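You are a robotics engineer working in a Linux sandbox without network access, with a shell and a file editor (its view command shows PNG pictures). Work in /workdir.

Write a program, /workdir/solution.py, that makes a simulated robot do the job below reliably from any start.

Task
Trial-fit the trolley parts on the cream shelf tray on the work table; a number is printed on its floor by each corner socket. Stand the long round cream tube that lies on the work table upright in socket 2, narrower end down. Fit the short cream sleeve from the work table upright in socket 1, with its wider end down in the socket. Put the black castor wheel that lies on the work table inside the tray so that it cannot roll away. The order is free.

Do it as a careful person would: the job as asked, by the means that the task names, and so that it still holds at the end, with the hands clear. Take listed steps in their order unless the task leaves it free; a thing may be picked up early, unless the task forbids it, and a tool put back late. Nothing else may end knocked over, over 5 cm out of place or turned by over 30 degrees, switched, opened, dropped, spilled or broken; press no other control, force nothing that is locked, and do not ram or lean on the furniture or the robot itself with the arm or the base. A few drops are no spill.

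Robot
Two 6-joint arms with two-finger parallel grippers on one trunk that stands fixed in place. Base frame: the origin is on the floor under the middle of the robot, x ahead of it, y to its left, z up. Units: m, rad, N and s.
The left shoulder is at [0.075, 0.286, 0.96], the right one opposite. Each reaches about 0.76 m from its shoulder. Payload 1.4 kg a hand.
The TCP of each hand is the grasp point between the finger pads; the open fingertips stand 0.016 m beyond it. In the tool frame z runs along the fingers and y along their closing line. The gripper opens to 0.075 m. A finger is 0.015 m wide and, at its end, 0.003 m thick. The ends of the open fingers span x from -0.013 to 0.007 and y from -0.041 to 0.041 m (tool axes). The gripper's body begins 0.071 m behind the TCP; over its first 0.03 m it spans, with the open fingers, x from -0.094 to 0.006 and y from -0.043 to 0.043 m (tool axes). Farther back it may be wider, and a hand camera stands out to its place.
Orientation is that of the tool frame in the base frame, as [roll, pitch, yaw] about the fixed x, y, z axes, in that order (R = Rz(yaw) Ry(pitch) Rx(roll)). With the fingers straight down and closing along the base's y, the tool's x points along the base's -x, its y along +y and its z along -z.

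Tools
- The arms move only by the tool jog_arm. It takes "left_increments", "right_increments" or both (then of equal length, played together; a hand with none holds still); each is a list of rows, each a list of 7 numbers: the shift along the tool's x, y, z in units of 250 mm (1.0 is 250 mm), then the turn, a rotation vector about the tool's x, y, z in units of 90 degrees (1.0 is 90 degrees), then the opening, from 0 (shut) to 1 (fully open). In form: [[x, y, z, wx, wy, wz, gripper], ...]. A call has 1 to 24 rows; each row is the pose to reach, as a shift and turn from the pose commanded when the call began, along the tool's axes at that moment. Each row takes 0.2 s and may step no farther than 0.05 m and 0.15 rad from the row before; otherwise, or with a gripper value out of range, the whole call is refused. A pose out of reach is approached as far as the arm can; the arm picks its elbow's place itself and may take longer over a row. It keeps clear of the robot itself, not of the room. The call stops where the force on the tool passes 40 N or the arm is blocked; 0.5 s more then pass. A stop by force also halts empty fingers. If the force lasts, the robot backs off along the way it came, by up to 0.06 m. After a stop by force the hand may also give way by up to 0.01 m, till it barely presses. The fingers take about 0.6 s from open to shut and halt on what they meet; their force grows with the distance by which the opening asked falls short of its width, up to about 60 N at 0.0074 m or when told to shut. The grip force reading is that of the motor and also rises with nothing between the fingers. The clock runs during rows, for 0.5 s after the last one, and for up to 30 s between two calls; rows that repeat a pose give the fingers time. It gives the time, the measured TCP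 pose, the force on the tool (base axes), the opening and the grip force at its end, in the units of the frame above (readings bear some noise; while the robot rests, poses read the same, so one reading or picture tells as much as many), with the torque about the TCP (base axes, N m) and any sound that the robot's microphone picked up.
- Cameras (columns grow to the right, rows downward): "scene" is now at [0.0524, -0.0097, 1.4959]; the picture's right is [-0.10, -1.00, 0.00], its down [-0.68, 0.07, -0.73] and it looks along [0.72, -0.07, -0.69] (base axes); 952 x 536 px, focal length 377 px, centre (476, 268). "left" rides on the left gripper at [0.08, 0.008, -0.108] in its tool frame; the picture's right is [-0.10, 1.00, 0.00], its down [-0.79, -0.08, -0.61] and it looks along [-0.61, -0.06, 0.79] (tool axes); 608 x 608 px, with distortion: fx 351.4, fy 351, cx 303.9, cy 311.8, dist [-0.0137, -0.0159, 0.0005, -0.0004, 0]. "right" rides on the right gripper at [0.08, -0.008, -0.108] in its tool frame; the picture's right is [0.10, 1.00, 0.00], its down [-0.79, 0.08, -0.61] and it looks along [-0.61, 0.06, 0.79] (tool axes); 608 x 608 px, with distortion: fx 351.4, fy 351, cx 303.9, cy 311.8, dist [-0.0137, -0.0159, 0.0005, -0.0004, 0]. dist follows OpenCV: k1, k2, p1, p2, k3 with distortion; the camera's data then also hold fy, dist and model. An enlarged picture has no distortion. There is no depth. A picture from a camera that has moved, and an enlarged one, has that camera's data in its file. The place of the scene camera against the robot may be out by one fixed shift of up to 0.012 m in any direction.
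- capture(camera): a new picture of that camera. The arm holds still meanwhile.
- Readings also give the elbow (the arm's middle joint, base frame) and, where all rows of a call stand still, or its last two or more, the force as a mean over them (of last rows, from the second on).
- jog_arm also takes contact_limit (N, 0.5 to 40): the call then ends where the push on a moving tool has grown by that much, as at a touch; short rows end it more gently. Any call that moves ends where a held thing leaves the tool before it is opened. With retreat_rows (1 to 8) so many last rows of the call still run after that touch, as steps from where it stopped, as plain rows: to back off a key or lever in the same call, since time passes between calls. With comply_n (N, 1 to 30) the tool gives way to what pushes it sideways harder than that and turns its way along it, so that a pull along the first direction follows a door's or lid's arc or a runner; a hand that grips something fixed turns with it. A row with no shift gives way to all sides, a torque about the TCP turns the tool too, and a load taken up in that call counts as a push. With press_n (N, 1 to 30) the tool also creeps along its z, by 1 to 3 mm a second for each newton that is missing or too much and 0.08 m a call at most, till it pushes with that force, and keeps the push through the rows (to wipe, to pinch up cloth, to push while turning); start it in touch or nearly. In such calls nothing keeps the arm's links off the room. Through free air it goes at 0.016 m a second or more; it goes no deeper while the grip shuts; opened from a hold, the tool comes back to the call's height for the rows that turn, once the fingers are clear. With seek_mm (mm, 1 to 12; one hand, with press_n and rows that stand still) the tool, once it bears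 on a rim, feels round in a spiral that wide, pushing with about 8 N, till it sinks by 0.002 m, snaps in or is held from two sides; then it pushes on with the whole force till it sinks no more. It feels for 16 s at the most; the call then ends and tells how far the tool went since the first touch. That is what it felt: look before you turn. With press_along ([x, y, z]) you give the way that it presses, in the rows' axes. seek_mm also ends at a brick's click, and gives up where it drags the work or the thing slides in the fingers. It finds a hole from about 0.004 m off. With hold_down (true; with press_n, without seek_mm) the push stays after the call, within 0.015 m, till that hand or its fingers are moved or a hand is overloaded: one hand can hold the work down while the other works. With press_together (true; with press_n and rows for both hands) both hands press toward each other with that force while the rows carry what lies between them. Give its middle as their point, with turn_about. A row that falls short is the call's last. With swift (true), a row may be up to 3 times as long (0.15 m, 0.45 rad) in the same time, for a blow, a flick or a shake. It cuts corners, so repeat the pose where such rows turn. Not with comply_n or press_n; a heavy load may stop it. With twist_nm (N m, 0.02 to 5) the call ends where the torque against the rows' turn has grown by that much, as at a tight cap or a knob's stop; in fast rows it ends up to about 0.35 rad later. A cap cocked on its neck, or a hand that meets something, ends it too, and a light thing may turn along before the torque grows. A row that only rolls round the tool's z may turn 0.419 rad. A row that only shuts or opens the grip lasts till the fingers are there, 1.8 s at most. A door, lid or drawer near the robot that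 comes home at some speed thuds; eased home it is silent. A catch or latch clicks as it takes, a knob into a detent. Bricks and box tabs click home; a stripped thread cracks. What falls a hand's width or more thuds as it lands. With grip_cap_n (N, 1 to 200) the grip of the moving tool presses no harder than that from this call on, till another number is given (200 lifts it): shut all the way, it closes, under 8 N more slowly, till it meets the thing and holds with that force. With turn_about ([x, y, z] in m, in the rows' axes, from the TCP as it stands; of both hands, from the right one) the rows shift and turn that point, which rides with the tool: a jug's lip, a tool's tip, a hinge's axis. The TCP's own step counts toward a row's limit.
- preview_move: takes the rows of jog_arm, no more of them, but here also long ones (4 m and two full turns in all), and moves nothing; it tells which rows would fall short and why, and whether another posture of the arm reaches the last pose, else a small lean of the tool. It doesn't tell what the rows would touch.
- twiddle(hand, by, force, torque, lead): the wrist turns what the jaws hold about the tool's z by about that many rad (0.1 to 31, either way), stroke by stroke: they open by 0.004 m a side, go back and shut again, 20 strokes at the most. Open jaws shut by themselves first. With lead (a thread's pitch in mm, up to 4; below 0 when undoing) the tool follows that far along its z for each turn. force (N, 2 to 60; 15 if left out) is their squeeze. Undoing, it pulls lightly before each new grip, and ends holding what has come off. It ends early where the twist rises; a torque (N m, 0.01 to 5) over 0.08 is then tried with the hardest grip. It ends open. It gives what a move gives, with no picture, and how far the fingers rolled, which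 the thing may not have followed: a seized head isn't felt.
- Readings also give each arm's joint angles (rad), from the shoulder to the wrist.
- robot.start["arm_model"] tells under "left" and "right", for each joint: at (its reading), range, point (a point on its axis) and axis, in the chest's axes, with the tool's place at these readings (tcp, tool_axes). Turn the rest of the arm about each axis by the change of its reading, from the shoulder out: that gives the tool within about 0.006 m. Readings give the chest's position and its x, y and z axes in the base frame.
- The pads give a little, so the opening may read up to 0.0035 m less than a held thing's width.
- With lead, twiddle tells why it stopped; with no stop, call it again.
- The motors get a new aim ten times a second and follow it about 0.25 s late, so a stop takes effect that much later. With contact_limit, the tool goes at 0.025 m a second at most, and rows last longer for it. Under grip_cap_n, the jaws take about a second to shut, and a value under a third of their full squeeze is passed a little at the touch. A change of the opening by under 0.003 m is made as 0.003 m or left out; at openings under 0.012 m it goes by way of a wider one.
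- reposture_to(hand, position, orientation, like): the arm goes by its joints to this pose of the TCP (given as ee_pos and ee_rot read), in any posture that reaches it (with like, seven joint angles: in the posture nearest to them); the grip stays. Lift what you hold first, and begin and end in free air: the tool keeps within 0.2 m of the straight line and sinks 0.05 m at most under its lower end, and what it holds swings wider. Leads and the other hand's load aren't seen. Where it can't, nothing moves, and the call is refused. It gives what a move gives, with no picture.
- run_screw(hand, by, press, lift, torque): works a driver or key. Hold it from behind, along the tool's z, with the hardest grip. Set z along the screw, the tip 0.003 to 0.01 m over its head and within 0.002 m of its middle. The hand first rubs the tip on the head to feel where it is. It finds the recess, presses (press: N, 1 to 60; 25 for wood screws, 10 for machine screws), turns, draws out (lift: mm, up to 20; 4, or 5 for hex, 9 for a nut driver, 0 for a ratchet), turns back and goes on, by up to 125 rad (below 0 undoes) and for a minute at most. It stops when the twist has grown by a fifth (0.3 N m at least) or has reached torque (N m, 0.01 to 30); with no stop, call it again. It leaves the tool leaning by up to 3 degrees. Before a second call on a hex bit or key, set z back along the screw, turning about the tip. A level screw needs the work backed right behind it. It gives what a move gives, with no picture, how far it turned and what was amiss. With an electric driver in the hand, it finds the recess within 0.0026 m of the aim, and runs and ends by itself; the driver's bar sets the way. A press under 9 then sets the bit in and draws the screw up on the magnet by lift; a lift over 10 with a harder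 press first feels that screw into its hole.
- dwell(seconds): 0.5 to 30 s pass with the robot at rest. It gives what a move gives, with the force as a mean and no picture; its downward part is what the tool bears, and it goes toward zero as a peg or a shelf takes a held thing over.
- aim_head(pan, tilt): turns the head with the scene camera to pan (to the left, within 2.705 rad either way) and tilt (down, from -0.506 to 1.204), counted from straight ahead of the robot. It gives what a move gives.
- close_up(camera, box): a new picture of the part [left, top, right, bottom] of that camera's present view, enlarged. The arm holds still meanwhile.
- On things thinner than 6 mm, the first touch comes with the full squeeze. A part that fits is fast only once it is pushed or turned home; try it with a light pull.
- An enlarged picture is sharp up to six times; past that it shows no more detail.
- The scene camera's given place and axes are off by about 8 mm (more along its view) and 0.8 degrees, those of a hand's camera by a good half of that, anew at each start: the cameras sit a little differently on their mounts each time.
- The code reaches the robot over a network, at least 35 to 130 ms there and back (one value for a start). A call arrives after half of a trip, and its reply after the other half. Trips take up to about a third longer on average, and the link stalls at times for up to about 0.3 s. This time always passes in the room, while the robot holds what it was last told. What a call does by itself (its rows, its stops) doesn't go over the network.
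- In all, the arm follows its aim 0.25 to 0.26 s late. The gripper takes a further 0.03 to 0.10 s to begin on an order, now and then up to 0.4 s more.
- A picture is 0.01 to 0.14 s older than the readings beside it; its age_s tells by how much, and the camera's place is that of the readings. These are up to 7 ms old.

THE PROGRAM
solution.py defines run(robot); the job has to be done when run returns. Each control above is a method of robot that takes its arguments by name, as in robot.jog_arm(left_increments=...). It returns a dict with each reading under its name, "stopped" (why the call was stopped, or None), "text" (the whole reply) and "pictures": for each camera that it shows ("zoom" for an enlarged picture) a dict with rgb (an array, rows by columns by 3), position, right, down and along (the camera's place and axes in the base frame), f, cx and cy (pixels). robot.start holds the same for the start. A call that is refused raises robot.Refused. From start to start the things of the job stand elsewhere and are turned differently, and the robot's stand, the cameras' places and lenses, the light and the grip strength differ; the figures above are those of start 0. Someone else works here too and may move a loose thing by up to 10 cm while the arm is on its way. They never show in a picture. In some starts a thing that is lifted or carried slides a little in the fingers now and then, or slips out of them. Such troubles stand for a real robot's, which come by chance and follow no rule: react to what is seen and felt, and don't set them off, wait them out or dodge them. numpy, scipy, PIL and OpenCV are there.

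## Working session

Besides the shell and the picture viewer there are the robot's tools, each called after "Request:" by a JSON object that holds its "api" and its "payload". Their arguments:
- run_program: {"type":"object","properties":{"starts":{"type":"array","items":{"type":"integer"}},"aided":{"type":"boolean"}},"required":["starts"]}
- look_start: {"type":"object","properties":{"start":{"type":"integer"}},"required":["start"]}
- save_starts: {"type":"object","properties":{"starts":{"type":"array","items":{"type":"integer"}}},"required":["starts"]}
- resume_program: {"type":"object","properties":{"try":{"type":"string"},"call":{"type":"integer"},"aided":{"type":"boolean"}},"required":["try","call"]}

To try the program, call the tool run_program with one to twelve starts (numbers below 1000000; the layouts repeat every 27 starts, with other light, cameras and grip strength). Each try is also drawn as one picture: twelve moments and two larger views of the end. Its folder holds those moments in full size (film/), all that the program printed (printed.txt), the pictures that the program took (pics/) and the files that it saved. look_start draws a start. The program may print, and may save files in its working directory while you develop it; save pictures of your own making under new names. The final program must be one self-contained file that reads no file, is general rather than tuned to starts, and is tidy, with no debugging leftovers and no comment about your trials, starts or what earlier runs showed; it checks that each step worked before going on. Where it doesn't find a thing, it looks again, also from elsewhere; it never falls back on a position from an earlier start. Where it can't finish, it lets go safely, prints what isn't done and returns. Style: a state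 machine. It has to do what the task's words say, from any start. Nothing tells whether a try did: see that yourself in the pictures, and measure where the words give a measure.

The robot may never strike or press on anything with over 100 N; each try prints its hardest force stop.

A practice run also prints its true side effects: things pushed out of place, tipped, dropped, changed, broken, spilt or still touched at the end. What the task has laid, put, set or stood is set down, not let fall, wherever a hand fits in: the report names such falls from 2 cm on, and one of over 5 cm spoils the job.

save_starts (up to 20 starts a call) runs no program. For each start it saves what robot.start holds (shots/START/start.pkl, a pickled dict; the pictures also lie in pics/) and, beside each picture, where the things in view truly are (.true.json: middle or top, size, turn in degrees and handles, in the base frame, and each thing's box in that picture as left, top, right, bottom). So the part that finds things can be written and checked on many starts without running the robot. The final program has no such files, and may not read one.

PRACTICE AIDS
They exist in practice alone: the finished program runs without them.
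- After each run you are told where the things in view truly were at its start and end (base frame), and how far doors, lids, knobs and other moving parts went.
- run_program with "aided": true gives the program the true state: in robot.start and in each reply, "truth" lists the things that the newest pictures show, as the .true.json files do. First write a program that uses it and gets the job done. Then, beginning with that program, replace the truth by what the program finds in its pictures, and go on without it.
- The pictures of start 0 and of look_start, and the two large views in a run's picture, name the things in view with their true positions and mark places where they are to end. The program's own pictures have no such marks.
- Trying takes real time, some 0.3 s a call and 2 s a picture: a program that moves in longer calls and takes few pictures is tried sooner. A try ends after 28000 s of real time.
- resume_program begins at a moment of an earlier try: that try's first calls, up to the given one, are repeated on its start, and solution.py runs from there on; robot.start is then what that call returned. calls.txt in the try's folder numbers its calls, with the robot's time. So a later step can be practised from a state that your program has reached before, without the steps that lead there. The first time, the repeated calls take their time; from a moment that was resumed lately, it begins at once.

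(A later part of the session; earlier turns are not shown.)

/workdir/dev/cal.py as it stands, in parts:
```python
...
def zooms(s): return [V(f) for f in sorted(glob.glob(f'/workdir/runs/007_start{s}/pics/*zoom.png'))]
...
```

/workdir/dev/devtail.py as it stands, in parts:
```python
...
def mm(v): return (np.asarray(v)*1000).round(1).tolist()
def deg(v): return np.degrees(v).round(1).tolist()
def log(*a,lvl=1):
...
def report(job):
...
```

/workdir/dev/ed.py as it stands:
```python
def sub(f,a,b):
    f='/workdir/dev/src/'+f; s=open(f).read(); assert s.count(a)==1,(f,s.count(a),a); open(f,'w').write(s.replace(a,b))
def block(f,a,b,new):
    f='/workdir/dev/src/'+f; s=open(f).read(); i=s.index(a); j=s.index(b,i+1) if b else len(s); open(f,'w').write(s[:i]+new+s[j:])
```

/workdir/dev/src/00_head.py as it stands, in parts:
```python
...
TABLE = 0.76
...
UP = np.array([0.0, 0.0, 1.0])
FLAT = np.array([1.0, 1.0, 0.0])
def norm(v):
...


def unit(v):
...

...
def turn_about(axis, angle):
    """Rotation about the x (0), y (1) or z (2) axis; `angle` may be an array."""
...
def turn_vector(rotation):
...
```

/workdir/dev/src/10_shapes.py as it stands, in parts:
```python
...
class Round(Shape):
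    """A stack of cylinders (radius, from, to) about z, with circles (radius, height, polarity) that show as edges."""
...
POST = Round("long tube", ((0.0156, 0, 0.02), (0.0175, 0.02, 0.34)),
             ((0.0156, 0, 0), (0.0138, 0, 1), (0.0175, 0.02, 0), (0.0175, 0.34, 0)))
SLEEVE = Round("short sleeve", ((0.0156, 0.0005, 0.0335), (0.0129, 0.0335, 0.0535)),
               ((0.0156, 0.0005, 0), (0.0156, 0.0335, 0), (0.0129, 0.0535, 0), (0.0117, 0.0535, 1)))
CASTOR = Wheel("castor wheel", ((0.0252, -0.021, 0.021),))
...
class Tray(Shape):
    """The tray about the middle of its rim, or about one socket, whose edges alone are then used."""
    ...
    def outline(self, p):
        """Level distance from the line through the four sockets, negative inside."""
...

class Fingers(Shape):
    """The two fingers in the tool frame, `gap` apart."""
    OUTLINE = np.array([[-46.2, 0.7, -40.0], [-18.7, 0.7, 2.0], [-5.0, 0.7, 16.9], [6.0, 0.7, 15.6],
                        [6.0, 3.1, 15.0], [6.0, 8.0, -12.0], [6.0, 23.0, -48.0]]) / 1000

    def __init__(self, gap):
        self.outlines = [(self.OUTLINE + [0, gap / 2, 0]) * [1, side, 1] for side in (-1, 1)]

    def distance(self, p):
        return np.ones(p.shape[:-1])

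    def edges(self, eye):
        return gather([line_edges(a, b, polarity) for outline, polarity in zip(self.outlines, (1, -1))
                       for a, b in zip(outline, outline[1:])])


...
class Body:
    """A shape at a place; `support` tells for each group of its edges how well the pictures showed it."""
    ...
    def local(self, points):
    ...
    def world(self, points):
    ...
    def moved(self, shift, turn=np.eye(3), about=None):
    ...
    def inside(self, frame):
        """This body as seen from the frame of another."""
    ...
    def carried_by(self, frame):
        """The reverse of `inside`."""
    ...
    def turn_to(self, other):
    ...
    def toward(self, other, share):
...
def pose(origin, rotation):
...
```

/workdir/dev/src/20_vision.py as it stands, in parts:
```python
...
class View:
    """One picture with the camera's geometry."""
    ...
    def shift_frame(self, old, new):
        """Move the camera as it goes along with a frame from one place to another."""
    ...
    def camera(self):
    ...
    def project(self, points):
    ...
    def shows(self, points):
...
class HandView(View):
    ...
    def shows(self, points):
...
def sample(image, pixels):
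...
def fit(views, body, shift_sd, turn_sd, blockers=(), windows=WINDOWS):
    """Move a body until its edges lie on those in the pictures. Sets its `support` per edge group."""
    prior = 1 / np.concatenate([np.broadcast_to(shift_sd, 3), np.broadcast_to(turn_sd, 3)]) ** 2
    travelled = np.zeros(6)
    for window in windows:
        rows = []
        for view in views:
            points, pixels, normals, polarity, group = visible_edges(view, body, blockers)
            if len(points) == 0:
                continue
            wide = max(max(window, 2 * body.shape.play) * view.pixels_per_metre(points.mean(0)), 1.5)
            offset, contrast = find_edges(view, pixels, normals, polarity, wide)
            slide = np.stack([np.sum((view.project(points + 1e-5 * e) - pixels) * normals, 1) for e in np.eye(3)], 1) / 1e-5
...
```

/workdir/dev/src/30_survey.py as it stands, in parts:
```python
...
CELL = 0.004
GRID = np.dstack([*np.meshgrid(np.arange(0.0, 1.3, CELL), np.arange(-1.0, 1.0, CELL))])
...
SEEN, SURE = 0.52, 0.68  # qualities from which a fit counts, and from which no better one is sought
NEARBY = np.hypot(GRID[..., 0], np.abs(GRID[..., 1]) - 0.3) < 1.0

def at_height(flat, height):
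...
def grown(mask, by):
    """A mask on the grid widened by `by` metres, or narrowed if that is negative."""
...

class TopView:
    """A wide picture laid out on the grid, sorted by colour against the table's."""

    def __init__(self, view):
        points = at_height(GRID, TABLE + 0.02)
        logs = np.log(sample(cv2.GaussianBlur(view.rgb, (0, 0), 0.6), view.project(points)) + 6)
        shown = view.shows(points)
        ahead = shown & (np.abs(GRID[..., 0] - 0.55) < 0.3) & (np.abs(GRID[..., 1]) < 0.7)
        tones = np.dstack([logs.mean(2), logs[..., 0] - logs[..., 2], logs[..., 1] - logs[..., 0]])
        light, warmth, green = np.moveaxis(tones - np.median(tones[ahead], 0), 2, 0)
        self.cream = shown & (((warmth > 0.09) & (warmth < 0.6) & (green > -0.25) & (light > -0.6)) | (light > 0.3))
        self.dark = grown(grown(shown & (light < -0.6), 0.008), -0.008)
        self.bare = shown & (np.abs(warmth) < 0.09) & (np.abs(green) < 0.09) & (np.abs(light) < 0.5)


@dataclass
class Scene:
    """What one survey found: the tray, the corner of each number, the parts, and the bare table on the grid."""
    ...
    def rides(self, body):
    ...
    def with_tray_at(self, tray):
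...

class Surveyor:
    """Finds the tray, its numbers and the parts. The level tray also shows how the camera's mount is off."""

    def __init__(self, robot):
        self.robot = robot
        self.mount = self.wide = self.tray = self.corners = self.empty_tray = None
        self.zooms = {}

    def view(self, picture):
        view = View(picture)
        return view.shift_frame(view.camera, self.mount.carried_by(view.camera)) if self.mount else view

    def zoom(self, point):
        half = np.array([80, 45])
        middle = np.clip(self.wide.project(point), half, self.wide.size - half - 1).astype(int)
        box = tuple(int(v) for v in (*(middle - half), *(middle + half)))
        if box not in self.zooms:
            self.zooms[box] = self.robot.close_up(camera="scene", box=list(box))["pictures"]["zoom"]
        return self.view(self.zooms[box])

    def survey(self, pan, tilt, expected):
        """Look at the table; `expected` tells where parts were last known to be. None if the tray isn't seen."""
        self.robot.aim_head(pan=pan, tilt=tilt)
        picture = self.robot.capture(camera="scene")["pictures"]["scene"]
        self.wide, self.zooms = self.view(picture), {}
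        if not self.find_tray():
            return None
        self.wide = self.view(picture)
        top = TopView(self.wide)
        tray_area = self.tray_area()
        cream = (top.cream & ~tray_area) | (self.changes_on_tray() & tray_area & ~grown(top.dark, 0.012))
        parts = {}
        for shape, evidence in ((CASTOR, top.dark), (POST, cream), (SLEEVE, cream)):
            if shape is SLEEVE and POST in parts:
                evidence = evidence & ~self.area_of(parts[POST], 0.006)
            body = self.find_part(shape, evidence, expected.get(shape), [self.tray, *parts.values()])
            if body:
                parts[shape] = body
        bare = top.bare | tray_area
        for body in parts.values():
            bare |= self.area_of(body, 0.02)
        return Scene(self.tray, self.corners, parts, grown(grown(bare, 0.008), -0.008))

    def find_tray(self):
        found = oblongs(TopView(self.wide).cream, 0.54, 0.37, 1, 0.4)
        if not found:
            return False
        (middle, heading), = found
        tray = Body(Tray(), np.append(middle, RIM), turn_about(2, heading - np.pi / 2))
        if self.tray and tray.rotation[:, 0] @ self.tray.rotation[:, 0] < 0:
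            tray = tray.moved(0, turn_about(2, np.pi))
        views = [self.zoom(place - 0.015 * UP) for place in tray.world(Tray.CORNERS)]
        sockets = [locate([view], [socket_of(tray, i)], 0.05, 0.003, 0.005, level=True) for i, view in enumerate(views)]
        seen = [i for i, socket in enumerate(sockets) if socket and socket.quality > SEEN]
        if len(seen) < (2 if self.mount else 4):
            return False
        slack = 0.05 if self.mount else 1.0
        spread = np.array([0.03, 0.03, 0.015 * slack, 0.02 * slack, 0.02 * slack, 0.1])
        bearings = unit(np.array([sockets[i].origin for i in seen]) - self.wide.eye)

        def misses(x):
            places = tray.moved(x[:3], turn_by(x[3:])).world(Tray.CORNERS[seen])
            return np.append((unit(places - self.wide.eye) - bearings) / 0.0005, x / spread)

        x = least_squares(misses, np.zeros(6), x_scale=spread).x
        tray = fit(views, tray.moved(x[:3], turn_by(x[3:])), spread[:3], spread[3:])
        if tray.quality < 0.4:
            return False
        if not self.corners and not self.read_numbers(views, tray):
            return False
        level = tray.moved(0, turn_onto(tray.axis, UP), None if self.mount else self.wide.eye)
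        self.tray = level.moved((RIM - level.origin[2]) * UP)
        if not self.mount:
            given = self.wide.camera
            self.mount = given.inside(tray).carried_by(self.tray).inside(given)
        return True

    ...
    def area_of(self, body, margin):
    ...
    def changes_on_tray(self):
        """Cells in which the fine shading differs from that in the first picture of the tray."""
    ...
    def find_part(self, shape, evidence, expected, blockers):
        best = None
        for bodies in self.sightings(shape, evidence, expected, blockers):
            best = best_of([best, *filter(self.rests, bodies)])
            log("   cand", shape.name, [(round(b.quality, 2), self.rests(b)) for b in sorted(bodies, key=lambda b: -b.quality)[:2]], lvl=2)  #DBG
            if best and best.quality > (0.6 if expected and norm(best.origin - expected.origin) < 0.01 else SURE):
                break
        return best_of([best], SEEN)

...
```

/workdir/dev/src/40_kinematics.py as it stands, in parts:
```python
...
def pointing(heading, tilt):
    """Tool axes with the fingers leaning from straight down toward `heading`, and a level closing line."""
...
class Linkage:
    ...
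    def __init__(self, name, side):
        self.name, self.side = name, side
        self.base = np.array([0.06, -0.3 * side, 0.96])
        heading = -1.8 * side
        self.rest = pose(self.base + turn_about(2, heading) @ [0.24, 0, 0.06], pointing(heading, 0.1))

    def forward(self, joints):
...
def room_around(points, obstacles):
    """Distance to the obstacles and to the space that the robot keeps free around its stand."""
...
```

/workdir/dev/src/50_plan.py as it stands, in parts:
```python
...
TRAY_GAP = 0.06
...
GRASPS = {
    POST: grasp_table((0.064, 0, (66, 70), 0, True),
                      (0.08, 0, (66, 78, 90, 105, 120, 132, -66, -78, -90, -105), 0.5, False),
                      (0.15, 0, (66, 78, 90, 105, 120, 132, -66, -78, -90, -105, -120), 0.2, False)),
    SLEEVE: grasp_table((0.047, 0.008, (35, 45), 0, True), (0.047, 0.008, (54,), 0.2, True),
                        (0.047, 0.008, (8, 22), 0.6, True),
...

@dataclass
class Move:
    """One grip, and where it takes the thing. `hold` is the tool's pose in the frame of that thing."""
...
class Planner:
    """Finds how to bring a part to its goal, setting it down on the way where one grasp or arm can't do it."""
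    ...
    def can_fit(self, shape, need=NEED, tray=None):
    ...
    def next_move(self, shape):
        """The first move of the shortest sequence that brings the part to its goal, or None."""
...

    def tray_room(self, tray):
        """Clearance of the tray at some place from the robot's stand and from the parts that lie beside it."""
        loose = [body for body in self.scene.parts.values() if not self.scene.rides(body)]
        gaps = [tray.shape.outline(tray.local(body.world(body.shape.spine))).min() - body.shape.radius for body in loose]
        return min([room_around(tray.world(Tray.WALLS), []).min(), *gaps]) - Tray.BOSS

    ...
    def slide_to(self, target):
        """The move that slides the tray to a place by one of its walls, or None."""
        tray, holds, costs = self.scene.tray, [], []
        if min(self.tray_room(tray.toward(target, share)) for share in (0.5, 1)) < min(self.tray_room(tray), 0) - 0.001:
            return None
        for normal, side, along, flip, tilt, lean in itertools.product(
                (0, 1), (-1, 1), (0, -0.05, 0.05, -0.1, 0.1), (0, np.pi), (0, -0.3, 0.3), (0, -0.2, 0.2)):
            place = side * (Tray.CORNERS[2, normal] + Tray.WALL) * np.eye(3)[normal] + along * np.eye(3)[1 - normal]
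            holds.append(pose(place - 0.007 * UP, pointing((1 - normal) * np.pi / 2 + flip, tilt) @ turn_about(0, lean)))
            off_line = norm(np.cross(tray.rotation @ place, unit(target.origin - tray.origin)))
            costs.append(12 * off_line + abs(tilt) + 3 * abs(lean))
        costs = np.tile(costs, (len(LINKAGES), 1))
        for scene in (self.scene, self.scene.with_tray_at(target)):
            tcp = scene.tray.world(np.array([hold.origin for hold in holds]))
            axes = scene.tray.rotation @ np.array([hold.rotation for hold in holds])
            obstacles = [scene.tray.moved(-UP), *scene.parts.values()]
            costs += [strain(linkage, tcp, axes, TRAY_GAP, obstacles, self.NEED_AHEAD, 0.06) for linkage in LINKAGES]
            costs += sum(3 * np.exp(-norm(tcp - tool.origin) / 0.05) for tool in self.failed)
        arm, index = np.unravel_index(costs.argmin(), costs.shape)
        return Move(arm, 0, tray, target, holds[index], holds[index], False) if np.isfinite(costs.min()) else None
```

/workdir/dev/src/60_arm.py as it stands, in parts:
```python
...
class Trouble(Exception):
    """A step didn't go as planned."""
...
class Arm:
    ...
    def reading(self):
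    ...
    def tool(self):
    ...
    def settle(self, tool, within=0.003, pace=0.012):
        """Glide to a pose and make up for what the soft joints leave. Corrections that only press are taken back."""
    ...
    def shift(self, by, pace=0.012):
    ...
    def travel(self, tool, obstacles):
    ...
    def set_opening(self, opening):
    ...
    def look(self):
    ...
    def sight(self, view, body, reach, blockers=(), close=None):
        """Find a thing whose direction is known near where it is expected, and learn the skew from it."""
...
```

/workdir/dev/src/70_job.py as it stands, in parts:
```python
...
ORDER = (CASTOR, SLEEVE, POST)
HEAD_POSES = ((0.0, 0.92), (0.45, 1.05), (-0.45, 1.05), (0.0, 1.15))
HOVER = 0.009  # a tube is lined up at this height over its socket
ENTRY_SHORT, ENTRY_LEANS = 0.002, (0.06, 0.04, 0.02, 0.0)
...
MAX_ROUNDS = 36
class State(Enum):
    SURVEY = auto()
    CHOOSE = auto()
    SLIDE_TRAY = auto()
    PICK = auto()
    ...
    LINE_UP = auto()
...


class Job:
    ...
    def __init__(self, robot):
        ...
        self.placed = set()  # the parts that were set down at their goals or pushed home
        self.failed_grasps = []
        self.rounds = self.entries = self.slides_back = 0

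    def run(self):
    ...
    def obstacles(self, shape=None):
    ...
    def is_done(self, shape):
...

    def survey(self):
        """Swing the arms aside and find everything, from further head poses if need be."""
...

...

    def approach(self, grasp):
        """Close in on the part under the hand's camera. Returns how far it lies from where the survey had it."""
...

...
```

```bash
cd /workdir; head -60 runs/022_start24/log.txt | cut -c1-220; cat runs/022_start24/printed.txt
```

```text
[0] calib left ([8.0, 1.2, -9.8], 0.91)
[0] calib right ([-3.6, 2.7, 6.1], 0.89)
[0] == SURVEY
[1].    jog 24 [-143.6, 175.2, -0.1] miss [-0.8, -1.9, -0.4] [0.7, -0.7, -1.0]
[2].    jog 10 [-98.7, 11.0, 0.0] miss [-0.4, -3.5, -0.2] [1.1, -3.0, -2.5]
[3].    jog 24 [-181.1, -242.9, 82.9] miss [1.4, -0.4, -3.2] [0.7, -0.3, -1.0]
[4].    jog 20 [-209.3, 11.6, 52.5] miss [1.1, -2.1, -2.6] [-0.4, -1.6, 0.5]
[11].    cand castor wheel [(0.73, np.True_), (0.71, np.True_)]
[13].    cand long tube [(0.83, np.True_), (0.83, np.True_)]
[14].    cand short sleeve [(0.69, np.True_), (0.58, np.True_)]
[14] tray [498.7, 367.4, 805.0] -54.9 0.83 {3: 0, 4: 1, 1: 2, 2: 3} from home [0.0, 0.0, 0.0] 0.0 true [0.506, 0.363, 0.771]
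[14]    castor wheel [543.5, -161.2, 788.9] q 0.73 lean 26.5 head 78.5 err [-3.5, 6.8, -0.1] None  
[14]    short sleeve [150.8, 522.3, 787.0] q 0.69 lean 0.3 head 76.1 err [-7.2, 3.3, -0.0] 0  [-647.4, 146.2, -45.0]
[14]    trolley post [646.2, -7.9, 778.2] q 0.83 lean 90.3 head 11.2 err [-5.8, 5.1, 1.2] 90  [-129.2, -687.0, -25.8]
[14] == CHOOSE
[14] move castor wheel PICK right [0.   0.   0.79 0.8  1.  ] [390.0, 245.0, 792.0] [18.1, -22.2, -77.0] False
[14] == PICK
[15].    jog 24 [225.5, -52.7, -47.5] miss [-4.1, 1.5, 3.7] [-2.1, 1.6, -0.8]
[16].    jog 24 [237.1, 177.2, -62.2] miss [-4.6, -2.5, 4.7] [-7.1, 1.1, -0.8]
[17].    jog 17 [52.9, 229.0, -47.7] miss [-1.4, -2.3, 2.8] [-2.4, -1.1, 0.1]
[18]   sight Wheel (0.77, [3.3, -0.0, 4.0], [-2.5, 1.9, 2.4])
[18]   off 0.08 [1.7, 0.2, 7.6] [0.4, 0.1, 0.4]
[19].    jog 6 [13.0, 11.2, -49.7] miss [0.2, -2.1, 0.6] [-2.7, -0.8, 1.6]
[20]   sight Wheel (0.74, [-0.3, -2.1, -0.5], [-1.4, 3.0, 1.4])
[20]   off 0.035 [-1.9, -0.8, 0.5] [0.1, -0.1, 0.0]
[21].    jog 4 [10.8, 9.8, -32.5] miss [0.3, 0.9, 0.4] [-6.0, -2.5, 0.6]
[22]   sight Wheel (0.78, [-0.7, -1.6, -2.3], [-1.8, 0.1, 1.8])
[22]   off 0.0 [0.3, -1.6, -2.2] [-0.1, -0.3, -0.1]
[23].    jog 1 [0.0, 0.0, 0.0] miss [3.7, 1.0, 0.3] [-0.4, -1.0, 0.7]
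[24].    jog 8 [0.0, 0.0, 80.0] miss [-6.1, -1.1, -17.0] [0.9, 0.1, -2.6]
[24] == SET_DOWN
[25].    jog 24 [-11.4, 160.8, 78.8] miss [-0.0, 0.7, 17.1] [5.0, 1.6, 2.0]
[26].    jog 23 [-140.0, 250.4, -54.4] miss [3.1, 0.4, 17.2] [-3.2, -4.8, -0.9]
[27].    jog 14 [-3.1, -0.4, -82.2] miss [0.5, 1.0, 3.0] [0.2, -0.6, 2.4]
[27]   above [0.5, 1.0, 18.0] [0.2, -0.6, 2.4]
[28].    jog 4 [0.0, 0.0, -8.0] miss [0.5, 0.9, -0.8] [-1.8, -2.9, 3.1]
[28].    lower [25.0, 8.8, 0.0]
[29].    jog 4 [0.0, 0.0, -8.0] miss [0.2, 0.0, 0.1] [0.1, 0.9, 1.0]
[29].    lower [25.0, 16.7, 0.1]
[30].    jog 4 [0.0, 0.0, -8.0] miss [0.6, 2.8, 5.7] [0.5, -0.8, 1.1]
[30].    lower [25.0, 19.0, 5.8]
[31].    jog 3 [0.0, 0.0, -6.0] miss [1.4, 2.4, 5.4] [0.0, -0.5, 3.1]
[31].    lower [25.0, 19.6, 11.2]
[32].    jog 3 [0.0, 0.0, -5.4] miss [1.2, 1.9, 5.4] [-1.7, -2.6, 3.9]
[32].    lower [25.0, 19.6, 16.6]
[33].    jog 3 [0.0, 0.0, 16.6] miss [-0.4, -1.8, -16.1] [-1.6, -4.1, -0.3]
[33]   down [4.0, 7.2, -1.1] [-1.6, -4.1, -0.3]
[33] == RELEASE
[34]   release castor wheel ([0.389, 0.253, 0.792], [0.01, 0.0, 1.0])
[35].    jog 1 [0.0, 0.0, 0.0] miss [-1.7, -2.8, -2.2] [-0.7, -2.7, 0.4]
[36]   released ([0.389, 0.253, 0.792], [0.0, 0.0, 1.0])
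[37].    jog 8 [-40.7, -40.4, 55.8] miss [-1.5, -2.3, -12.3] [3.4, 4.8, -1.2]
[37] == SURVEY
[38].    jog 24 [-124.2, -199.3, 147.5] miss [0.2, 0.9, 3.0] [0.1, -0.9, -0.8]
[39].    jog 24 [66.8, -254.7, 43.0] miss [-2.3, -1.1, 0.9] [1.5, 1.7, 1.5]
[40].    jog 24 [-138.7, -274.2, 0.0] miss [-3.5, 1.7, -2.8] [-0.4, 0.5, -0.8]
[41].    jog 12 [-149.7, -13.4, 0.0] miss [-1.7, 1.0, -3.2] [2.1, 3.0, -1.4]
[48].    cand castor wheel [(0.69, np.True_), (0.13, np.True_)]
[50].    cand long tube [(0.82, np.True_), (0.82, np.True_)]
[51].    cand short sleeve [(0.7, np.True_), (0.7, np.True_)]
pick: the short sleeve isn't where it was seen
pick: the short sleeve isn't where it was seen
pick: the short sleeve isn't where it was seen
pick: the short sleeve isn't where it was seen
pick: the short sleeve isn't where it was seen
pick: the short sleeve isn't where it was seen
pick: the short sleeve isn't where it was seen
pick: the short sleeve isn't where it was seen
pick: the short sleeve isn't where it was seen
pick: the short sleeve isn't where it was seen
pick: the short sleeve isn't where it was seen
pick: the short sleeve isn't where it was seen
pick: the short sleeve isn't where it was seen
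pick: the short sleeve isn't where it was seen
pick: the short sleeve isn't where it was seen
pick: the short sleeve isn't where it was seen
pick: the short sleeve isn't where it was seen
Not done: short sleeve, long tube.
```

```bash
cd /workdir; awk -F'[][]' '$2>=328 && $2<=361' runs/022_start13/log.txt | grep -v jog | cut -c1-200; echo; awk -F'[][]' '$2>=48 && $2<=200' runs/022_start24/log.txt | grep -v -E 'jog|lower' | cut -c1-200 | head -70
```

```text
[328] == SURVEY
[338].    cand castor wheel [(0.67, np.False_), (0.59, np.False_)]
[339].    cand castor wheel [(0.38, np.True_), (0.36, np.True_)]
[340].    cand castor wheel [(0.76, np.True_), (0.76, np.True_)]
[342].    cand long tube [(0.39, np.True_), (0.26, np.False_)]
[344].    cand long tube [(0.38, np.False_), (0.36, np.True_)]
[346].    cand long tube [(0.33, np.False_), (0.32, np.True_)]
[348].    cand long tube [(0.32, np.False_), (0.23, np.False_)]
[350].    cand long tube [(0.38, np.False_), (0.33, np.True_)]
[352].    cand long tube [(0.5, np.False_), (0.41, np.False_)]
[354].    cand long tube [(0.75, np.True_), (0.75, np.True_)]
[355].    cand short sleeve [(0.64, np.True_), (0.2, np.True_)]
[356].    cand short sleeve [(0.67, np.True_), (0.61, np.True_)]
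[357].    cand short sleeve [(0.6, np.False_), (0.39, np.False_)]
[358].    cand short sleeve [(0.12, np.True_), (0.09, np.True_)]
[359].    cand short sleeve [(0.42, np.True_), (0.41, np.True_)]
[360].    cand short sleeve [(0.47, np.True_), (0.37, np.True_)]
[361].    cand short sleeve [(0.65, np.True_), (0.65, np.True_)]
[361] tray [557.8, 49.9, 805.0] -86.9 0.7 {3: 0, 4: 1, 1: 2, 2: 3} from home [-11.0, 10.0, 0.0] 2.4 true [0.545, 0.049, 0.771]
[361]    castor wheel [430.5, -20.5, 794.5] q 0.76 lean 4.3 head 135.0 err [13.5, 0.5, 2.5] None DONE 
[361]    short sleeve [861.7, -106.0, 776.1] q 0.67 lean 88.4 head -7.4 err [58.7, -3.0, -34.9] 0  [18.6, -1.1, -29.7]
[361]    trolley post [796.9, 227.6, 954.9] q 0.75 lean 1.3 head 17.3 err [10.9, 1.6, -1.1] 0 DONE [-5.3, -1.6, -20.1]
[361] == CHOOSE
[361] move short sleeve SLIDE_TRAY right [0.05 0.01 0.61 0.   1.  ] [457.8, 19.9, 805.0] [0.0, 0.0, 0.0] False
[361] == SLIDE_TRAY
[361] slide right [-100.0, -30.0, 0.0] [0.0, 0.0, 0.0] at [467.3, -128.5, 798.0]

[48].    cand castor wheel [(0.69, np.True_), (0.13, np.True_)]
[50].    cand long tube [(0.82, np.True_), (0.82, np.True_)]
[51].    cand short sleeve [(0.7, np.True_), (0.7, np.True_)]
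[51] tray [498.7, 367.3, 805.0] -54.9 0.84 {3: 0, 4: 1, 1: 2, 2: 3} from home [-0.0, -0.1, 0.0] 0.0 true [0.506, 0.363, 0.771]
[51]    castor wheel [382.4, 258.8, 794.2] q 0.69 lean 3.9 head -100.2 err [-6.6, 5.8, 2.2] None DONE 
[51]    short sleeve [150.8, 522.0, 787.4] q 0.7 lean 0.3 head 78.7 err [-7.2, 3.0, 0.4] 0  [-647.3, 146.0, -44.6]
[51]    trolley post [646.3, -8.0, 778.1] q 0.82 lean 90.3 head 11.2 err [-5.7, 5.0, 1.1] 90  [-129.0, -686.9, -26.0]
[51] == CHOOSE
[51] move short sleeve SLIDE_TRAY left [0.05 0.01 0.61 0.   1.  ] [458.7, 457.3, 805.0] [0.0, 0.0, -22.3] False
[51] == SLIDE_TRAY
[51] slide left [-40.0, 90.0, 0.0] [0.0, 0.0, -22.3] at [557.3, 196.8, 798.0]
[58]   pinched 0.017 [-0.7, -0.3, -0.6]
[62]   left [-0.6, -5.3, 0.4] [-1.4, 0.3, -0.5] [-0.8, -1.0, 2.4]
[64] == SURVEY
[74].    cand castor wheel [(0.75, np.True_), (0.16, np.True_)]
[76].    cand long tube [(0.83, np.True_), (0.83, np.True_)]
[77].    cand short sleeve [(0.33, np.False_), (0.21, np.True_)]
[78].    cand short sleeve [(0.6, np.False_), (0.29, np.False_)]
[79].    cand short sleeve [(0.22, np.False_), (0.2, np.False_)]
[80].    cand short sleeve [(0.05, np.True_), (0.04, np.True_)]
[81].    cand short sleeve [(0.21, np.True_), (0.12, np.True_)]
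[82].    cand short sleeve [(0.36, np.False_), (0.28, np.False_)]
[83].    cand short sleeve [(0.37, np.False_), (0.33, np.True_)]
[90].    cand castor wheel [(0.71, np.True_), (0.2, np.True_)]
[92].    cand long tube [(0.82, np.True_), (0.81, np.True_)]
[93].    cand short sleeve [(0.22, np.True_), (0.21, np.False_)]
[94].    cand short sleeve [(0.45, np.False_), (0.29, np.False_)]
[95].    cand short sleeve [(0.07, np.True_), (0.06, np.True_)]
[96].    cand short sleeve [(0.23, np.True_), (0.16, np.True_)]
[97].    cand short sleeve [(0.26, np.False_), (0.24, np.False_)]
[98].    cand short sleeve [(0.21, np.True_), (0.17, np.True_)]
[99].    cand short sleeve [(0.42, np.False_), (0.35, np.True_)]
[106].    cand castor wheel [(0.73, np.True_), (0.15, np.True_)]
[108].    cand long tube [(0.8, np.True_), (0.8, np.True_)]
[109].    cand short sleeve [(0.7, np.True_)]
[109] tray [449.7, 473.8, 805.0] -76.1 0.83 {3: 0, 4: 1, 1: 2, 2: 3} from home [-49.0, 106.4, 0.0] -21.2 true [0.456, 0.465, 0.771]
[109]    castor wheel [299.8, 406.4, 796.2] q 0.75 lean 0.7 head -114.0 err [-8.2, 2.4, 4.2] None DONE 
[109]    short sleeve [150.8, 522.0, 787.4] q 0.7 lean 0.3 head 78.7 err [11.8, -27.0, 0.4] 0  [-581.2, 148.4, -44.6]
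[109]    trolley post [646.2, -8.0, 778.1] q 0.83 lean 90.3 head 11.2 err [-5.8, 5.0, 1.1] 90  [-173.5, -734.8, -25.9]
[109] == CHOOSE
[109] move short sleeve PICK left [0.05 0.01 0.94 0.2  1.  ] [732.0, 373.5, 785.0] [0.2, -0.3, -78.7] True
[109] == PICK
[112]   sight Round (0.39, [-37.6, 35.5, -8.5], [-1.8, 4.2, 2.5])
[112] TROUBLE the short sleeve isn't where it was seen
[112] == RECOVER
[114] SHORT , approached as far as the arm can: row 8 (row 8: joint 6 at its end (1 is at the shoulder); short by 0.01 m and 0.0 rad)
[114] == SURVEY
[123].    cand castor wheel [(0.8, np.True_), (0.8, np.True_)]
[125].    cand long tube [(0.8, np.True_), (0.8, np.True_)]
[126].    cand short sleeve [(0.29, np.False_), (0.19, np.True_)]
[127].    cand short sleeve [(0.28, np.False_), (0.23, np.False_)]
[128].    cand short sleeve [(0.53, np.False_), (0.41, np.False_)]
[129].    cand short sleeve [(0.07, np.True_), (0.06, np.True_)]
[130].    cand short sleeve [(0.16, np.True_), (0.16, np.True_)]
[131].    cand short sleeve [(0.2, np.True_), (0.08, np.True_)]
[132].    cand short sleeve [(0.37, np.False_), (0.32, np.True_)]
[139].    cand castor wheel [(0.74, np.True_), (0.74, np.True_)]
[141].    cand long tube [(0.83, np.True_), (0.82, np.True_)]
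[142].    cand short sleeve [(0.29, np.False_), (0.22, np.True_)]
[143].    cand short sleeve [(0.27, np.False_), (0.21, np.False_)]
[144].    cand short sleeve [(0.07, np.True_), (0.06, np.True_)]
[145].    cand short sleeve [(0.22, np.True_), (0.16, np.True_)]
[146].    cand short sleeve [(0.25, np.False_), (0.18, np.True_)]
[147].    cand short sleeve [(0.23, np.False_), (0.18, np.True_)]
[148].    cand short sleeve [(0.43, np.False_), (0.38, np.True_)]
[155].    cand castor wheel [(0.79, np.True_), (0.78, np.True_)]
[157].    cand long tube [(0.8, np.True_), (0.8, np.True_)]
[158].    cand short sleeve [(0.7, np.True_)]
[158] tray [449.7, 473.8, 805.0] -76.1 0.82 {3: 0, 4: 1, 1: 2, 2: 3} from home [-49.0, 106.4, 0.0] -21.2 true [0.456, 0.465, 0.771]
[158]    castor wheel [298.9, 404.9, 798.3] q 0.8 lean 0.2 head -49.1 err [-9.1, 0.9, 6.3] None DONE 
```

```bash
cd /workdir/dev; cat > /tmp/e1.py <<'EOF'
import sys; sys.path.insert(0,'/workdir/dev')
from ed import sub, block
# 1 stale support
sub('20_vision.py','''    travelled = np.zeros(6)
    for window in windows:''','''    body, travelled = replace(body, support={}), np.zeros(6)
    for window in windows:''')
# wall shape
sub('10_shapes.py','''class Fingers(Shape):''','''TRAY_WALL = Round("tray's wall", ((Tray.WALL, 0, 0.2),))


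class Fingers(Shape):''')
# survey
block('30_survey.py','class TopView:','@dataclass\nclass Scene','''class TopView:
    """A wide picture laid out on the grid, sorted by colour against that of the cells in `table`."""

    def __init__(self, view, table=AHEAD):
        points = at_height(GRID, TABLE + 0.02)
        logs = np.log(sample(cv2.GaussianBlur(view.rgb, (0, 0), 0.6), view.project(points)) + 6)
        shown = view.shows(points)
        tones = np.dstack([logs.mean(2), logs[..., 0] - logs[..., 2], logs[..., 1] - logs[..., 0]])
        usual = np.median(tones[shown & table if (shown & table).any() else shown], 0)
        light, warmth, green = np.moveaxis(tones - usual, 2, 0)
        self.cream = shown & (((warmth > 0.09) & (warmth < 0.6) & (green > -0.25) & (light > -0.6)) | (light > 0.3))
        self.dark = grown(grown(shown & (light < -0.6), 0.008), -0.008)
        self.bare = shown & (np.abs(warmth) < 0.09) & (np.abs(green) < 0.09) & (np.abs(light) < 0.5)


''')
sub('30_survey.py','''NEARBY = np.hypot''','''AHEAD = (np.abs(GRID[..., 0] - 0.55) < 0.3) & (np.abs(GRID[..., 1]) < 0.7)
NEARBY = np.hypot''')
block('30_survey.py','class Surveyor:','    def find_tray','''class Surveyor:
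    """Finds the tray, its numbers and the parts. The level tray also shows how the head camera's mount is off."""

    def __init__(self, robot):
        self.robot = robot
        self.camera = self.wide = self.tray = self.corners = self.empty_tray = None
        self.mounts = {}  # where each camera truly is, seen from where it is said to be
        self.zooms = {}

    def view(self, picture):
        view, mount = View(picture), self.mounts.get(self.camera)
        return view.shift_frame(view.camera, mount.carried_by(view.camera)) if mount else view

    def capture(self, camera):
        picture = self.robot.capture(camera=camera)["pictures"][camera]
        self.camera, self.zooms = camera, {}
        self.wide = self.view(picture)
        return picture

    def zoom(self, point):
        half = np.array([80, 45] if self.camera == "scene" else [100, 100])
        middle = np.clip(self.wide.project(point), half, self.wide.size - half - 1).astype(int)
        box = tuple(int(v) for v in (*(middle - half), *(middle + half)))
        if box not in self.zooms:
            self.zooms[box] = self.robot.close_up(camera=self.camera, box=list(box))["pictures"]["zoom"]
        return self.view(self.zooms[box])

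    def survey(self, pan, tilt, last):
        """Look at the table with the head; `last` is the scene as it was last known. None if the tray isn't seen."""
        self.robot.aim_head(pan=pan, tilt=tilt)
        picture = self.capture("scene")
        if not self.find_tray():
            return None
        self.wide = self.view(picture)
        top, tray_area = TopView(self.wide), self.tray_area()
        cream = (top.cream & ~tray_area) | (self.changes_on_tray() & tray_area & ~grown(top.dark, 0.012))
        parts = self.find_parts({}, top.dark, cream, last.with_tray_at(self.tray).parts if last else {})
        bare = top.bare | tray_area
        for body in parts.values():
            bare |= self.area_of(body, 0.02)
        return Scene(self.tray, self.corners, parts, grown(grown(bare, 0.008), -0.008))

    def search(self, arm, scene):
        """The parts of a scene, with those added that a hand's camera finds from where it is."""
        picture = self.capture(arm.name)
        self.mounts[arm.name] = arm.camera.carried_by(arm.tool).inside(View(picture).camera)
        self.wide = self.view(picture)
        tray_area = self.tray_area()
        top = TopView(self.wide, scene.bare & ~tray_area)
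        return self.find_parts(scene.parts, top.dark, top.cream & ~tray_area, {})

    def find_parts(self, known, dark, cream, expected):
        parts = dict(known)
        for shape, evidence in ((CASTOR, dark), (POST, cream), (SLEEVE, cream)):
            if shape is SLEEVE and POST in parts:
                evidence = evidence & ~self.area_of(parts[POST], 0.006)
            body = parts.get(shape) or self.find_part(shape, evidence, expected.get(shape), [self.tray, *parts.values()])
            if body:
                parts[shape] = body
        return parts

''')
sub('30_survey.py','''        if len(seen) < (2 if self.mount else 4):
            return False
        slack = 0.05 if self.mount else 1.0''','''        first = "scene" not in self.mounts
        if len(seen) < (4 if first else 2):
            return False
        slack = 1.0 if first else 0.05''')
sub('30_survey.py','''None if self.mount else self.wide.eye)''','''self.wide.eye if first else None)''')
sub('30_survey.py','''        if not self.mount:
            given = self.wide.camera
            self.mount = given''','''        if first:
            given = self.wide.camera
            self.mounts["scene"] = given''')
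sub('30_survey.py','''best.quality > (0.6 if expected''','''best.quality > (0.55 if expected''')
# perches
sub('40_kinematics.py','''        heading = -1.8 * side
        self.rest = pose(self.base + turn_about(2, heading) @ [0.24, 0, 0.06], pointing(heading, 0.1))
''','''
    def perch(self, swing):
        """A pose above the table, with the arm drawn in and swung outward by `swing`."""
        heading = -swing * self.side
        return pose(self.base + turn_about(2, heading) @ [0.24, 0, 0.06], pointing(heading, 0.1))
''')
# planner
block('50_plan.py','    def tray_room','        tray, holds, costs = self.scene.tray, [], []','''    def tray_room(self, tray, berth):
        """Clearance of the tray at some place from the robot's stand and, less `berth`, from the parts beside it."""
        gaps = [tray.shape.outline(tray.local(body.world(body.shape.spine))).min() - body.shape.radius - berth
                for body in self.scene.parts.values() if not self.scene.rides(body)]
        return np.array([room_around(tray.world(Tray.WALLS), []).min(), *gaps]) - Tray.BOSS

    def slide_into_reach(self, shapes):
        """The least slide of the tray after which these tubes, or else the first of them, can be fitted; or None."""
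        tray, options = self.scene.tray, []
        for x, y, turn in itertools.product(np.arange(-20, 9) * 0.01, np.arange(-4, 5) * 0.03, np.arange(-4, 5) * 0.15):
            target = tray.moved([x, y, 0], turn_about(2, turn))
            not_bare = sample(self.free, (target.world(Tray.WALLS)[None, :, :2] - GRID[0, 0]) / CELL) < Tray.BOSS
            options.append((np.hypot(x, y) + 0.45 * abs(turn) + 0.003 * not_bare.sum(), target))
        options.sort(key=lambda option: option[0])
        for wanted, spare, most_cost in ((shapes, 0.01, 0.13), (shapes[:1], 0.01, 0.3), (shapes[:1], 0.002, np.inf)):
            for cost, target in options:
                if (cost < most_cost and self.can_slide(target, 2 * spare)
                        and all(self.can_fit(shape, self.NEED + spare, target) for shape in wanted)):
                    move = self.slide_to(target)
                    if move:
                        return move
        return None

    def can_slide(self, target, berth):
        """Whether the tray keeps clear on its way, or at least comes no nearer to what it is too near to."""
        now, *later = (self.tray_room(self.scene.tray.toward(target, share), berth) for share in (0, 0.5, 1))
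        return np.all(np.array(later) > np.minimum(now, 0) - 0.001)

    def slide_to(self, target):
        """The move that slides the tray to a place by one of its walls, or None."""
''')
sub('50_plan.py','''        if min(self.tray_room(tray.toward(target, share)) for share in (0.5, 1)) < min(self.tray_room(tray), 0) - 0.001:
            return None
''','')
# job
sub('70_job.py','''HOVER = 0.009''','''SWINGS = (1.8, 0.9, 0.0)  # an arm rests at the first, and its camera searches from all
HOVER = 0.009''')
sub('70_job.py','''        self.failed_grasps = []
''','''        self.failed_grasps = []
        self.attempts = dict.fromkeys(ORDER, 0)
''')
block('70_job.py','    def survey(self):','    def approach(self','''    def swing(self, arm, swing):
        self.arm, perch = arm, arm.linkage.perch(swing)
        if norm(arm.reading.origin - perch.origin) > 0.05:
            arm.travel(perch, self.obstacles())

    def survey(self):
        """Swing the arms aside and find everything, from further head poses if need be."""
        self.rounds += 1
        for arm in self.arms:
            self.swing(arm, SWINGS[0])
        last = self.scene and replace(self.scene, parts=self.expected)
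        found, scene = {}, None
        for pan, tilt in HEAD_POSES:
            scene = self.surveyor.survey(pan, tilt, last) or scene
            found = {**scene.parts, **found} if scene else found
            if len(found) == len(ORDER):
                break
        if not scene:
            return State.FINISH
        if not last:
            self.tray_home = scene.tray
        elif norm(scene.tray.origin - last.tray.origin) > 0.04:
            self.tray_home = self.tray_home.inside(last.tray).carried_by(scene.tray)  # someone else moved it
        self.scene = replace(scene, parts=found)
        self.expected = {**{shape: last.with_tray_at(scene.tray).parts[shape] for shape in self.placed}, **found}
        report(self)  #DBG
        return State.CHOOSE if len(found) == len(ORDER) else State.SEARCH

    def search(self):
        """Look from elsewhere, with the hands' cameras, for what the head didn't find."""
        for arm in self.arms:
            arm.skew = np.eye(3)
        for swing, arm in itertools.product(SWINGS, self.arms):
            if len(self.scene.parts) < len(ORDER):
                with contextlib.suppress(Trouble):
                    self.swing(arm, swing)
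                    self.scene.parts = self.surveyor.search(arm, self.scene)
                    self.expected.update(self.scene.parts)
                self.swing(arm, SWINGS[0])
        report(self)  #DBG
        return State.CHOOSE

    def choose(self):
        """Take the next part that can be moved. The tray is slid into reach where need be, and back in the end."""
        planner = Planner(self.scene, self.failed_grasps)
        waiting = [shape for shape in ORDER if shape in self.scene.parts and not self.is_done(shape)]
        waiting.sort(key=lambda shape: self.attempts[shape] // 6)
        for shape in waiting if self.rounds < MAX_ROUNDS else []:
            if shape is CASTOR or planner.can_fit(shape):
                self.move, state = planner.next_move(shape), State.PICK
            else:
                tubes = [shape] + [other for other in waiting if other not in (shape, CASTOR)]
                self.move, state = planner.slide_into_reach(tubes), State.SLIDE_TRAY
            if self.move:
                self.arm = self.arms[self.move.arm]
                self.attempts[shape] += 1
                log("move", shape.name, state.name, self.arm.name, GRASPS[shape][self.move.grasp].round(2), mm(self.move.target.origin), deg(self.move.part.turn_to(self.move.target)), self.move.fits)  #DBG
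                return state
        tray, home = self.scene.tray, self.tray_home
        if self.slides_back < 3 and (norm(tray.origin - home.origin) > 0.03 or norm(tray.turn_to(home)) > 0.2):
            self.slides_back += 1
            targets = [tray.toward(home, share) for share in (1, 0.7, 0.4)]
            moves = (planner.slide_to(target) for target in targets if planner.can_slide(target, 0.005))
            self.move = next(filter(None, moves), None)
            if self.move:
                self.arm = self.arms[self.move.arm]
                return State.SLIDE_TRAY
        return State.FINISH

    def slide_tray(self):
        """Pinch a wall of the tray squarely and slide it over the table."""
        arm, tray = self.arm, self.scene.tray
        pinch = self.move.hold_at_part.carried_by(tray)
        log("slide", arm.name, mm(self.move.target.origin - tray.origin), deg(tray.turn_to(self.move.target)), "at", mm(pinch.origin))  #DBG
        self.failed_grasps.append(pinch)
        arm.opening = TRAY_GAP
        arm.travel(pinch.moved(0.06 * UP), self.obstacles())
        arm.settle(pinch.moved(0.035 * UP))
        across = unit(pinch.rotation[:, 1] * FLAT)
        along = np.cross(across, UP)
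        expected = Body(TRAY_WALL, pinch.origin - 0.002 * UP - TRAY_WALL.length / 2 * along,
                        np.column_stack([UP, across, -along]) * [-1, 1, -1])
        wall = arm.sight(arm.look(), expected, 0.025)
        log("  wall", wall and mm(wall.origin - expected.origin), "skew", deg(turn_vector(arm.skew)))  #DBG
        if not wall:
            raise Trouble("the tray's wall isn't where it was seen")
        pinch = pinch.moved((wall.origin - expected.origin) @ across * across)
        arm.settle(pinch)
        arm.set_opening(0.0)
        log("  pinched", arm.width, mm(arm.tool.origin - pinch.origin))  #DBG
        if not 0.01 < arm.width < 0.026:
            raise Trouble("the fingers missed the tray's wall")
        goal = arm.tool.inside(tray).carried_by(self.move.target)
        self.scene = self.scene.with_tray_at(self.move.target)
        self.expected.update(self.scene.parts)
        arm.settle(goal, 0.004, 0.005)
        log("  left", mm(goal.origin - arm.tool.origin), deg(arm.tool.turn_to(goal)), arm.readings[arm.name + "_contact_force"])  #DBG
        if norm(goal.origin - arm.tool.origin) < 0.015:
            self.failed_grasps.pop()
        arm.set_opening(TRAY_GAP)
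        arm.shift(0.06 * UP)
        return State.SURVEY

''')
sub('70_job.py','''    SURVEY = auto()
''','''    SURVEY = auto()
    SEARCH = auto()
''')
EOF
python /tmp/e1.py; ./build.sh; cat t4.py; grep -n "\.rest\b" -r src *.py
```

```text
1830 ../solution.py
from dbg import *
from layouts import layout
def scene_of(s):
    L=layout(s); tray=Body(Tray(),np.append(L['tray'][0],RIM),Rz(np.radians(L['tray'][1])))
    h=np.arctan2(L['axis'][1],L['axis'][0]); sl=L['sleeve'] if s not in (0,23) else {0:[.63,.24],23:[.697,.377]}[s]
    parts={POST:Body(POST,L['post']-.17*L['axis'],leaning(h,np.pi/2)),SLEEVE:Body(SLEEVE,np.array([*sl[:2],TABLE]),np.eye(3)),CASTOR:Body(CASTOR,L['castor'],leaning(h+1.17,0.52))}
    # table edge: 0.15 in front of the castor
    n=np.array([np.cos(h+.593),np.sin(h+.593)])
    bare=((GRID-L['castor'][:2])@n>-0.15)&(GRID[...,0]>0.17)
    return Scene(tray,{1:0,2:1,3:2,4:3},parts,bare)
if __name__=='__main__':
  for s in map(int,sys.argv[1:]):
    sc=scene_of(s); home=sc.tray; out=[]; t0=time.time()
    for shape in (CASTOR,SLEEVE,POST):
        P=Planner(sc)
        if shape is not CASTOR and not P.can_fit(shape):
            m=P.slide_into_reach([SLEEVE,POST][shape is POST:])
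            if m is None: out.append('NOSHIFT'); continue
            out.append(f'TRAY{(m.target.origin-m.part.origin)[:2].round(2)}{np.degrees(m.part.turn_to(m.target)[2]):.0f}{"LR"[m.arm]}{m.hold_at_part.carried_by(m.part).origin[:2].round(2)}')
            sc=sc.with_tray_at(m.target)
        for n in range(4):
            m=Planner(sc).next_move(shape)
            if m is None: out.append(shape.name[:2]+' NONE'); break
            G=GRASPS[shape][m.grasp]; a=m.hold_at_part.carried_by(m.part); b=m.hold_at_target.carried_by(m.target); L=LINKAGES[m.arm]
            ob=sc.others(shape); r1=route(L,L.rest,a.moved(-APPROACH*a.axis),.07,ob+[m.part]); r2=route(L,a.moved(LIFT*UP),b.moved(.05*UP if m.fits else LIFT*UP),.035,ob,m.part.inside(a)); r3=route(L,b.moved(-APPROACH*b.axis),L.rest,.06,ob+[m.target])
            out.append(f'{shape.name[:2]}:{"LR"[m.arm]}{G[0]*1000:.0f}/{np.degrees(G[2]):.0f}'+('' if m.fits else f'>{m.target.origin[:2].round(2)}{np.degrees(m.target.heading):.0f}{"T" if m.target.origin[2]-rest_height(shape,m.target.lean)>.765 else ""}')+'('+','.join(str(len(r)) if r else 'XXX' for r in (r1,r2,r3))+')')
            sc.parts[shape]=m.target
            if m.fits or (shape is CASTOR and sc.rides(m.target)): break
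    if norm(home.origin-sc.tray.origin)>.03:
        m=Planner(sc).slide_to(home); out.append('BACK'+(f'{"LR"[m.arm]}{m.hold_at_part.carried_by(m.part).origin[:2].round(2)}' if m else 'XXX'))
    print(s,' '.join(out).replace('0.','.'),f'{time.time()-t0:.0f}s',flush=True)
t4.py:25:            ob=sc.others(shape); r1=route(L,L.rest,a.moved(-APPROACH*a.axis),.07,ob+[m.part]); r2=route(L,a.moved(LIFT*UP),b.moved(.05*UP if m.fits else LIFT*UP),.035,ob,m.part.inside(a)); r3=route(L,b.moved(-APPROACH*b.axis),L.rest,.06,ob+[m.target])
x6.py:3:    other=job.arms[0]; other.travel(other.linkage.rest,job.obstacles())
```

```bash
cd /workdir/dev; cat > /tmp/e2.py <<'EOF'
import sys; sys.path.insert(0,'/workdir/dev')
from ed import sub, block
sub('70_job.py','''        expected = Body(TRAY_WALL, pinch.origin - 0.002 * UP - TRAY_WALL.length / 2 * along,
                        np.column_stack([UP, across, -along]) * [-1, 1, -1])
''','''        start = pinch.origin - 0.002 * UP - TRAY_WALL.length / 2 * along
        expected = Body(TRAY_WALL, start, np.column_stack([-UP, across, along]))
''')
sub('10_shapes.py','((Tray.WALL, 0, 0.2),)','((Tray.WALL, 0, 0.16),)')
EOF
python /tmp/e2.py; ./build.sh; sed -i 's/L\.rest/L.perch(1.8)/g' t4.py; (python t4.py 24 10 9 17 21 2 8 12 > /tmp/a.txt 2>&1 &  python t4.py 7 13 16 18 19 26 14 > /tmp/b.txt 2>&1; wait); cat /tmp/a.txt /tmp/b.txt
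```

```text
1830 ../solution.py
24 ca:R0/45>[.43 .21]0T(66,37,78) TRAY[-.04  .  ]-26L[.32 .45] sh:L47/35>[.29 .63]0(51,36,35) sh:L47/54(44,72,64) lo:R80/132>[ .39 -.14]60(69,31,69) lo:L64/66(88,56,56) BACKL[.34 .52] 5s
10 ca:R0/15>[ .5  -.17]0T(47,44,55) TRAY[-.04  .  ]0R[ .41 -.01] sh:L47/54(75,51,65) lo:R64/70(49,70,81) BACKR[ .37 -.01] 1s
9 ca:R0/30>[ .6 -.1]0T(46,54,65) TRAY[-.02  .  ]9L[.48 .08] sh:L47/54(73,57,60) lo:R64/70(51,56,79) 0s
17 ca:R0/15>[ .5  -.21]0T(46,43,53) TRAY[-.05  .  ]0R[ .4  -.07] sh:L47/54(72,56,66) lo:R150/120>[ .29 -.45]-90(41,21,46) lo:R64/70(38,83,86) BACKR[ .35 -.07] 2s
21 ca:R0/15>[ .53 -.21]0T(47,43,57) TRAY[-.03  .  ]0R[ .41 -.07] sh:L47/54(61,68,63) lo:R64/70(49,67,81) BACKR[ .38 -.07] 0s
2 ca:R0/30>[ .6 -.1]0T(46,55,65) sh:L47/45(60,62,73) TRAY[-.05  .  ]0L[.51 .08] lo:R64/70(51,41,67) BACKL[.46 .08] 0s
8 ca:R0/45>[ .6  -.03]0T(48,70,74) sh:L47/45(61,59,69) TRAY[-.07  .  ]0L[.51 .11] lo:R64/70(51,43,70) BACKL[.44 .11] 0s
12 ca:R0/30>[.53 .04]0T(51,54,70) sh:L47/35(67,62,61) lo:R64/70(56,43,70) 0s
7 ca:R0/15>[ .43 -.03]0T(47,50,62) TRAY[-.08 -.03]0R[ .46 -.17] sh:L47/35>[.43 .25]0(54,7,54) sh:R47/54(80,32,63) lo:R150/120>[.29 .04]0T(48,51,76) lo:L150/105>[.29 .25]60(69,39,52) lo:L64/70(47,47,67) BACKR[ .38 -.2 ] 5s
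13 ca:R0/0>[ .43 -.03]0T(53,48,74) TRAY[-.09 -.03]0R[ .46 -.14] sh:L47/35>[.39 .28]0(49,17,55) sh:R47/54(81,27,63) lo:R150/120>[.25 .04]15T(61,43,74) lo:L64/70(68,39,67) BACKR[ .37 -.17] 4s
16 ca:R0/30>[.39 .14]0T(55,41,72) TRAY[-.06 -.06]0L[.41 .03] sh:L47/35>[.5  .18]0T(45,18,54) sh:R47/54(73,21,67) lo:L80/120>[.29 .42]90(74,62,52) lo:L64/66(38,58,72) BACKL[ .35 -.03] 4s
18 ca:R0/15>[.39 .  ]0T(49,43,62) TRAY[-.05  .  ]0L[.28 .06] sh:L47/35>[.5  .07]0T(50,23,58) sh:R47/54(71,30,62) lo:R150/120>[.29 .11]0T(56,58,86) lo:L150/105>[.29 .32]75(60,36,46) lo:L64/70(42,56,70) BACKL[.23 .06] 5s
19 ca:R0/0>[.39 .  ]0T(53,49,75) TRAY[-.06  .  ]0R[ .43 -.13] sh:L47/35>[.5  .11]0T(50,19,57) sh:R47/54(71,29,64) lo:R150/120>[.29 .11]0T(61,59,86) lo:L150/105>[.29 .32]75(60,36,46) lo:L64/70(42,52,67) BACKR[ .37 -.13] 5s
26 ca:R0/15>[.36 .07]0T(51,40,69) TRAY[-.04  .03]0L[.29 .25] sh:L47/35>[.46 .18]0T(68,44,55) sh:R47/54(72,22,65) lo:L80/132>[.32 .46]90(85,76,59) lo:L64/70(43,60,73) BACKL[.25 .28] 4s
14 ca:R0/15>[ .39 -.1 ]0(60,30,56) ca:L0/30>[.6  .14]0T(68,24,62) sh:L47/45(50,24,52) lo:R150/120>[ .46 -.17]-75(66,18,68) lo:R64/66(65,62,73) 2s
```

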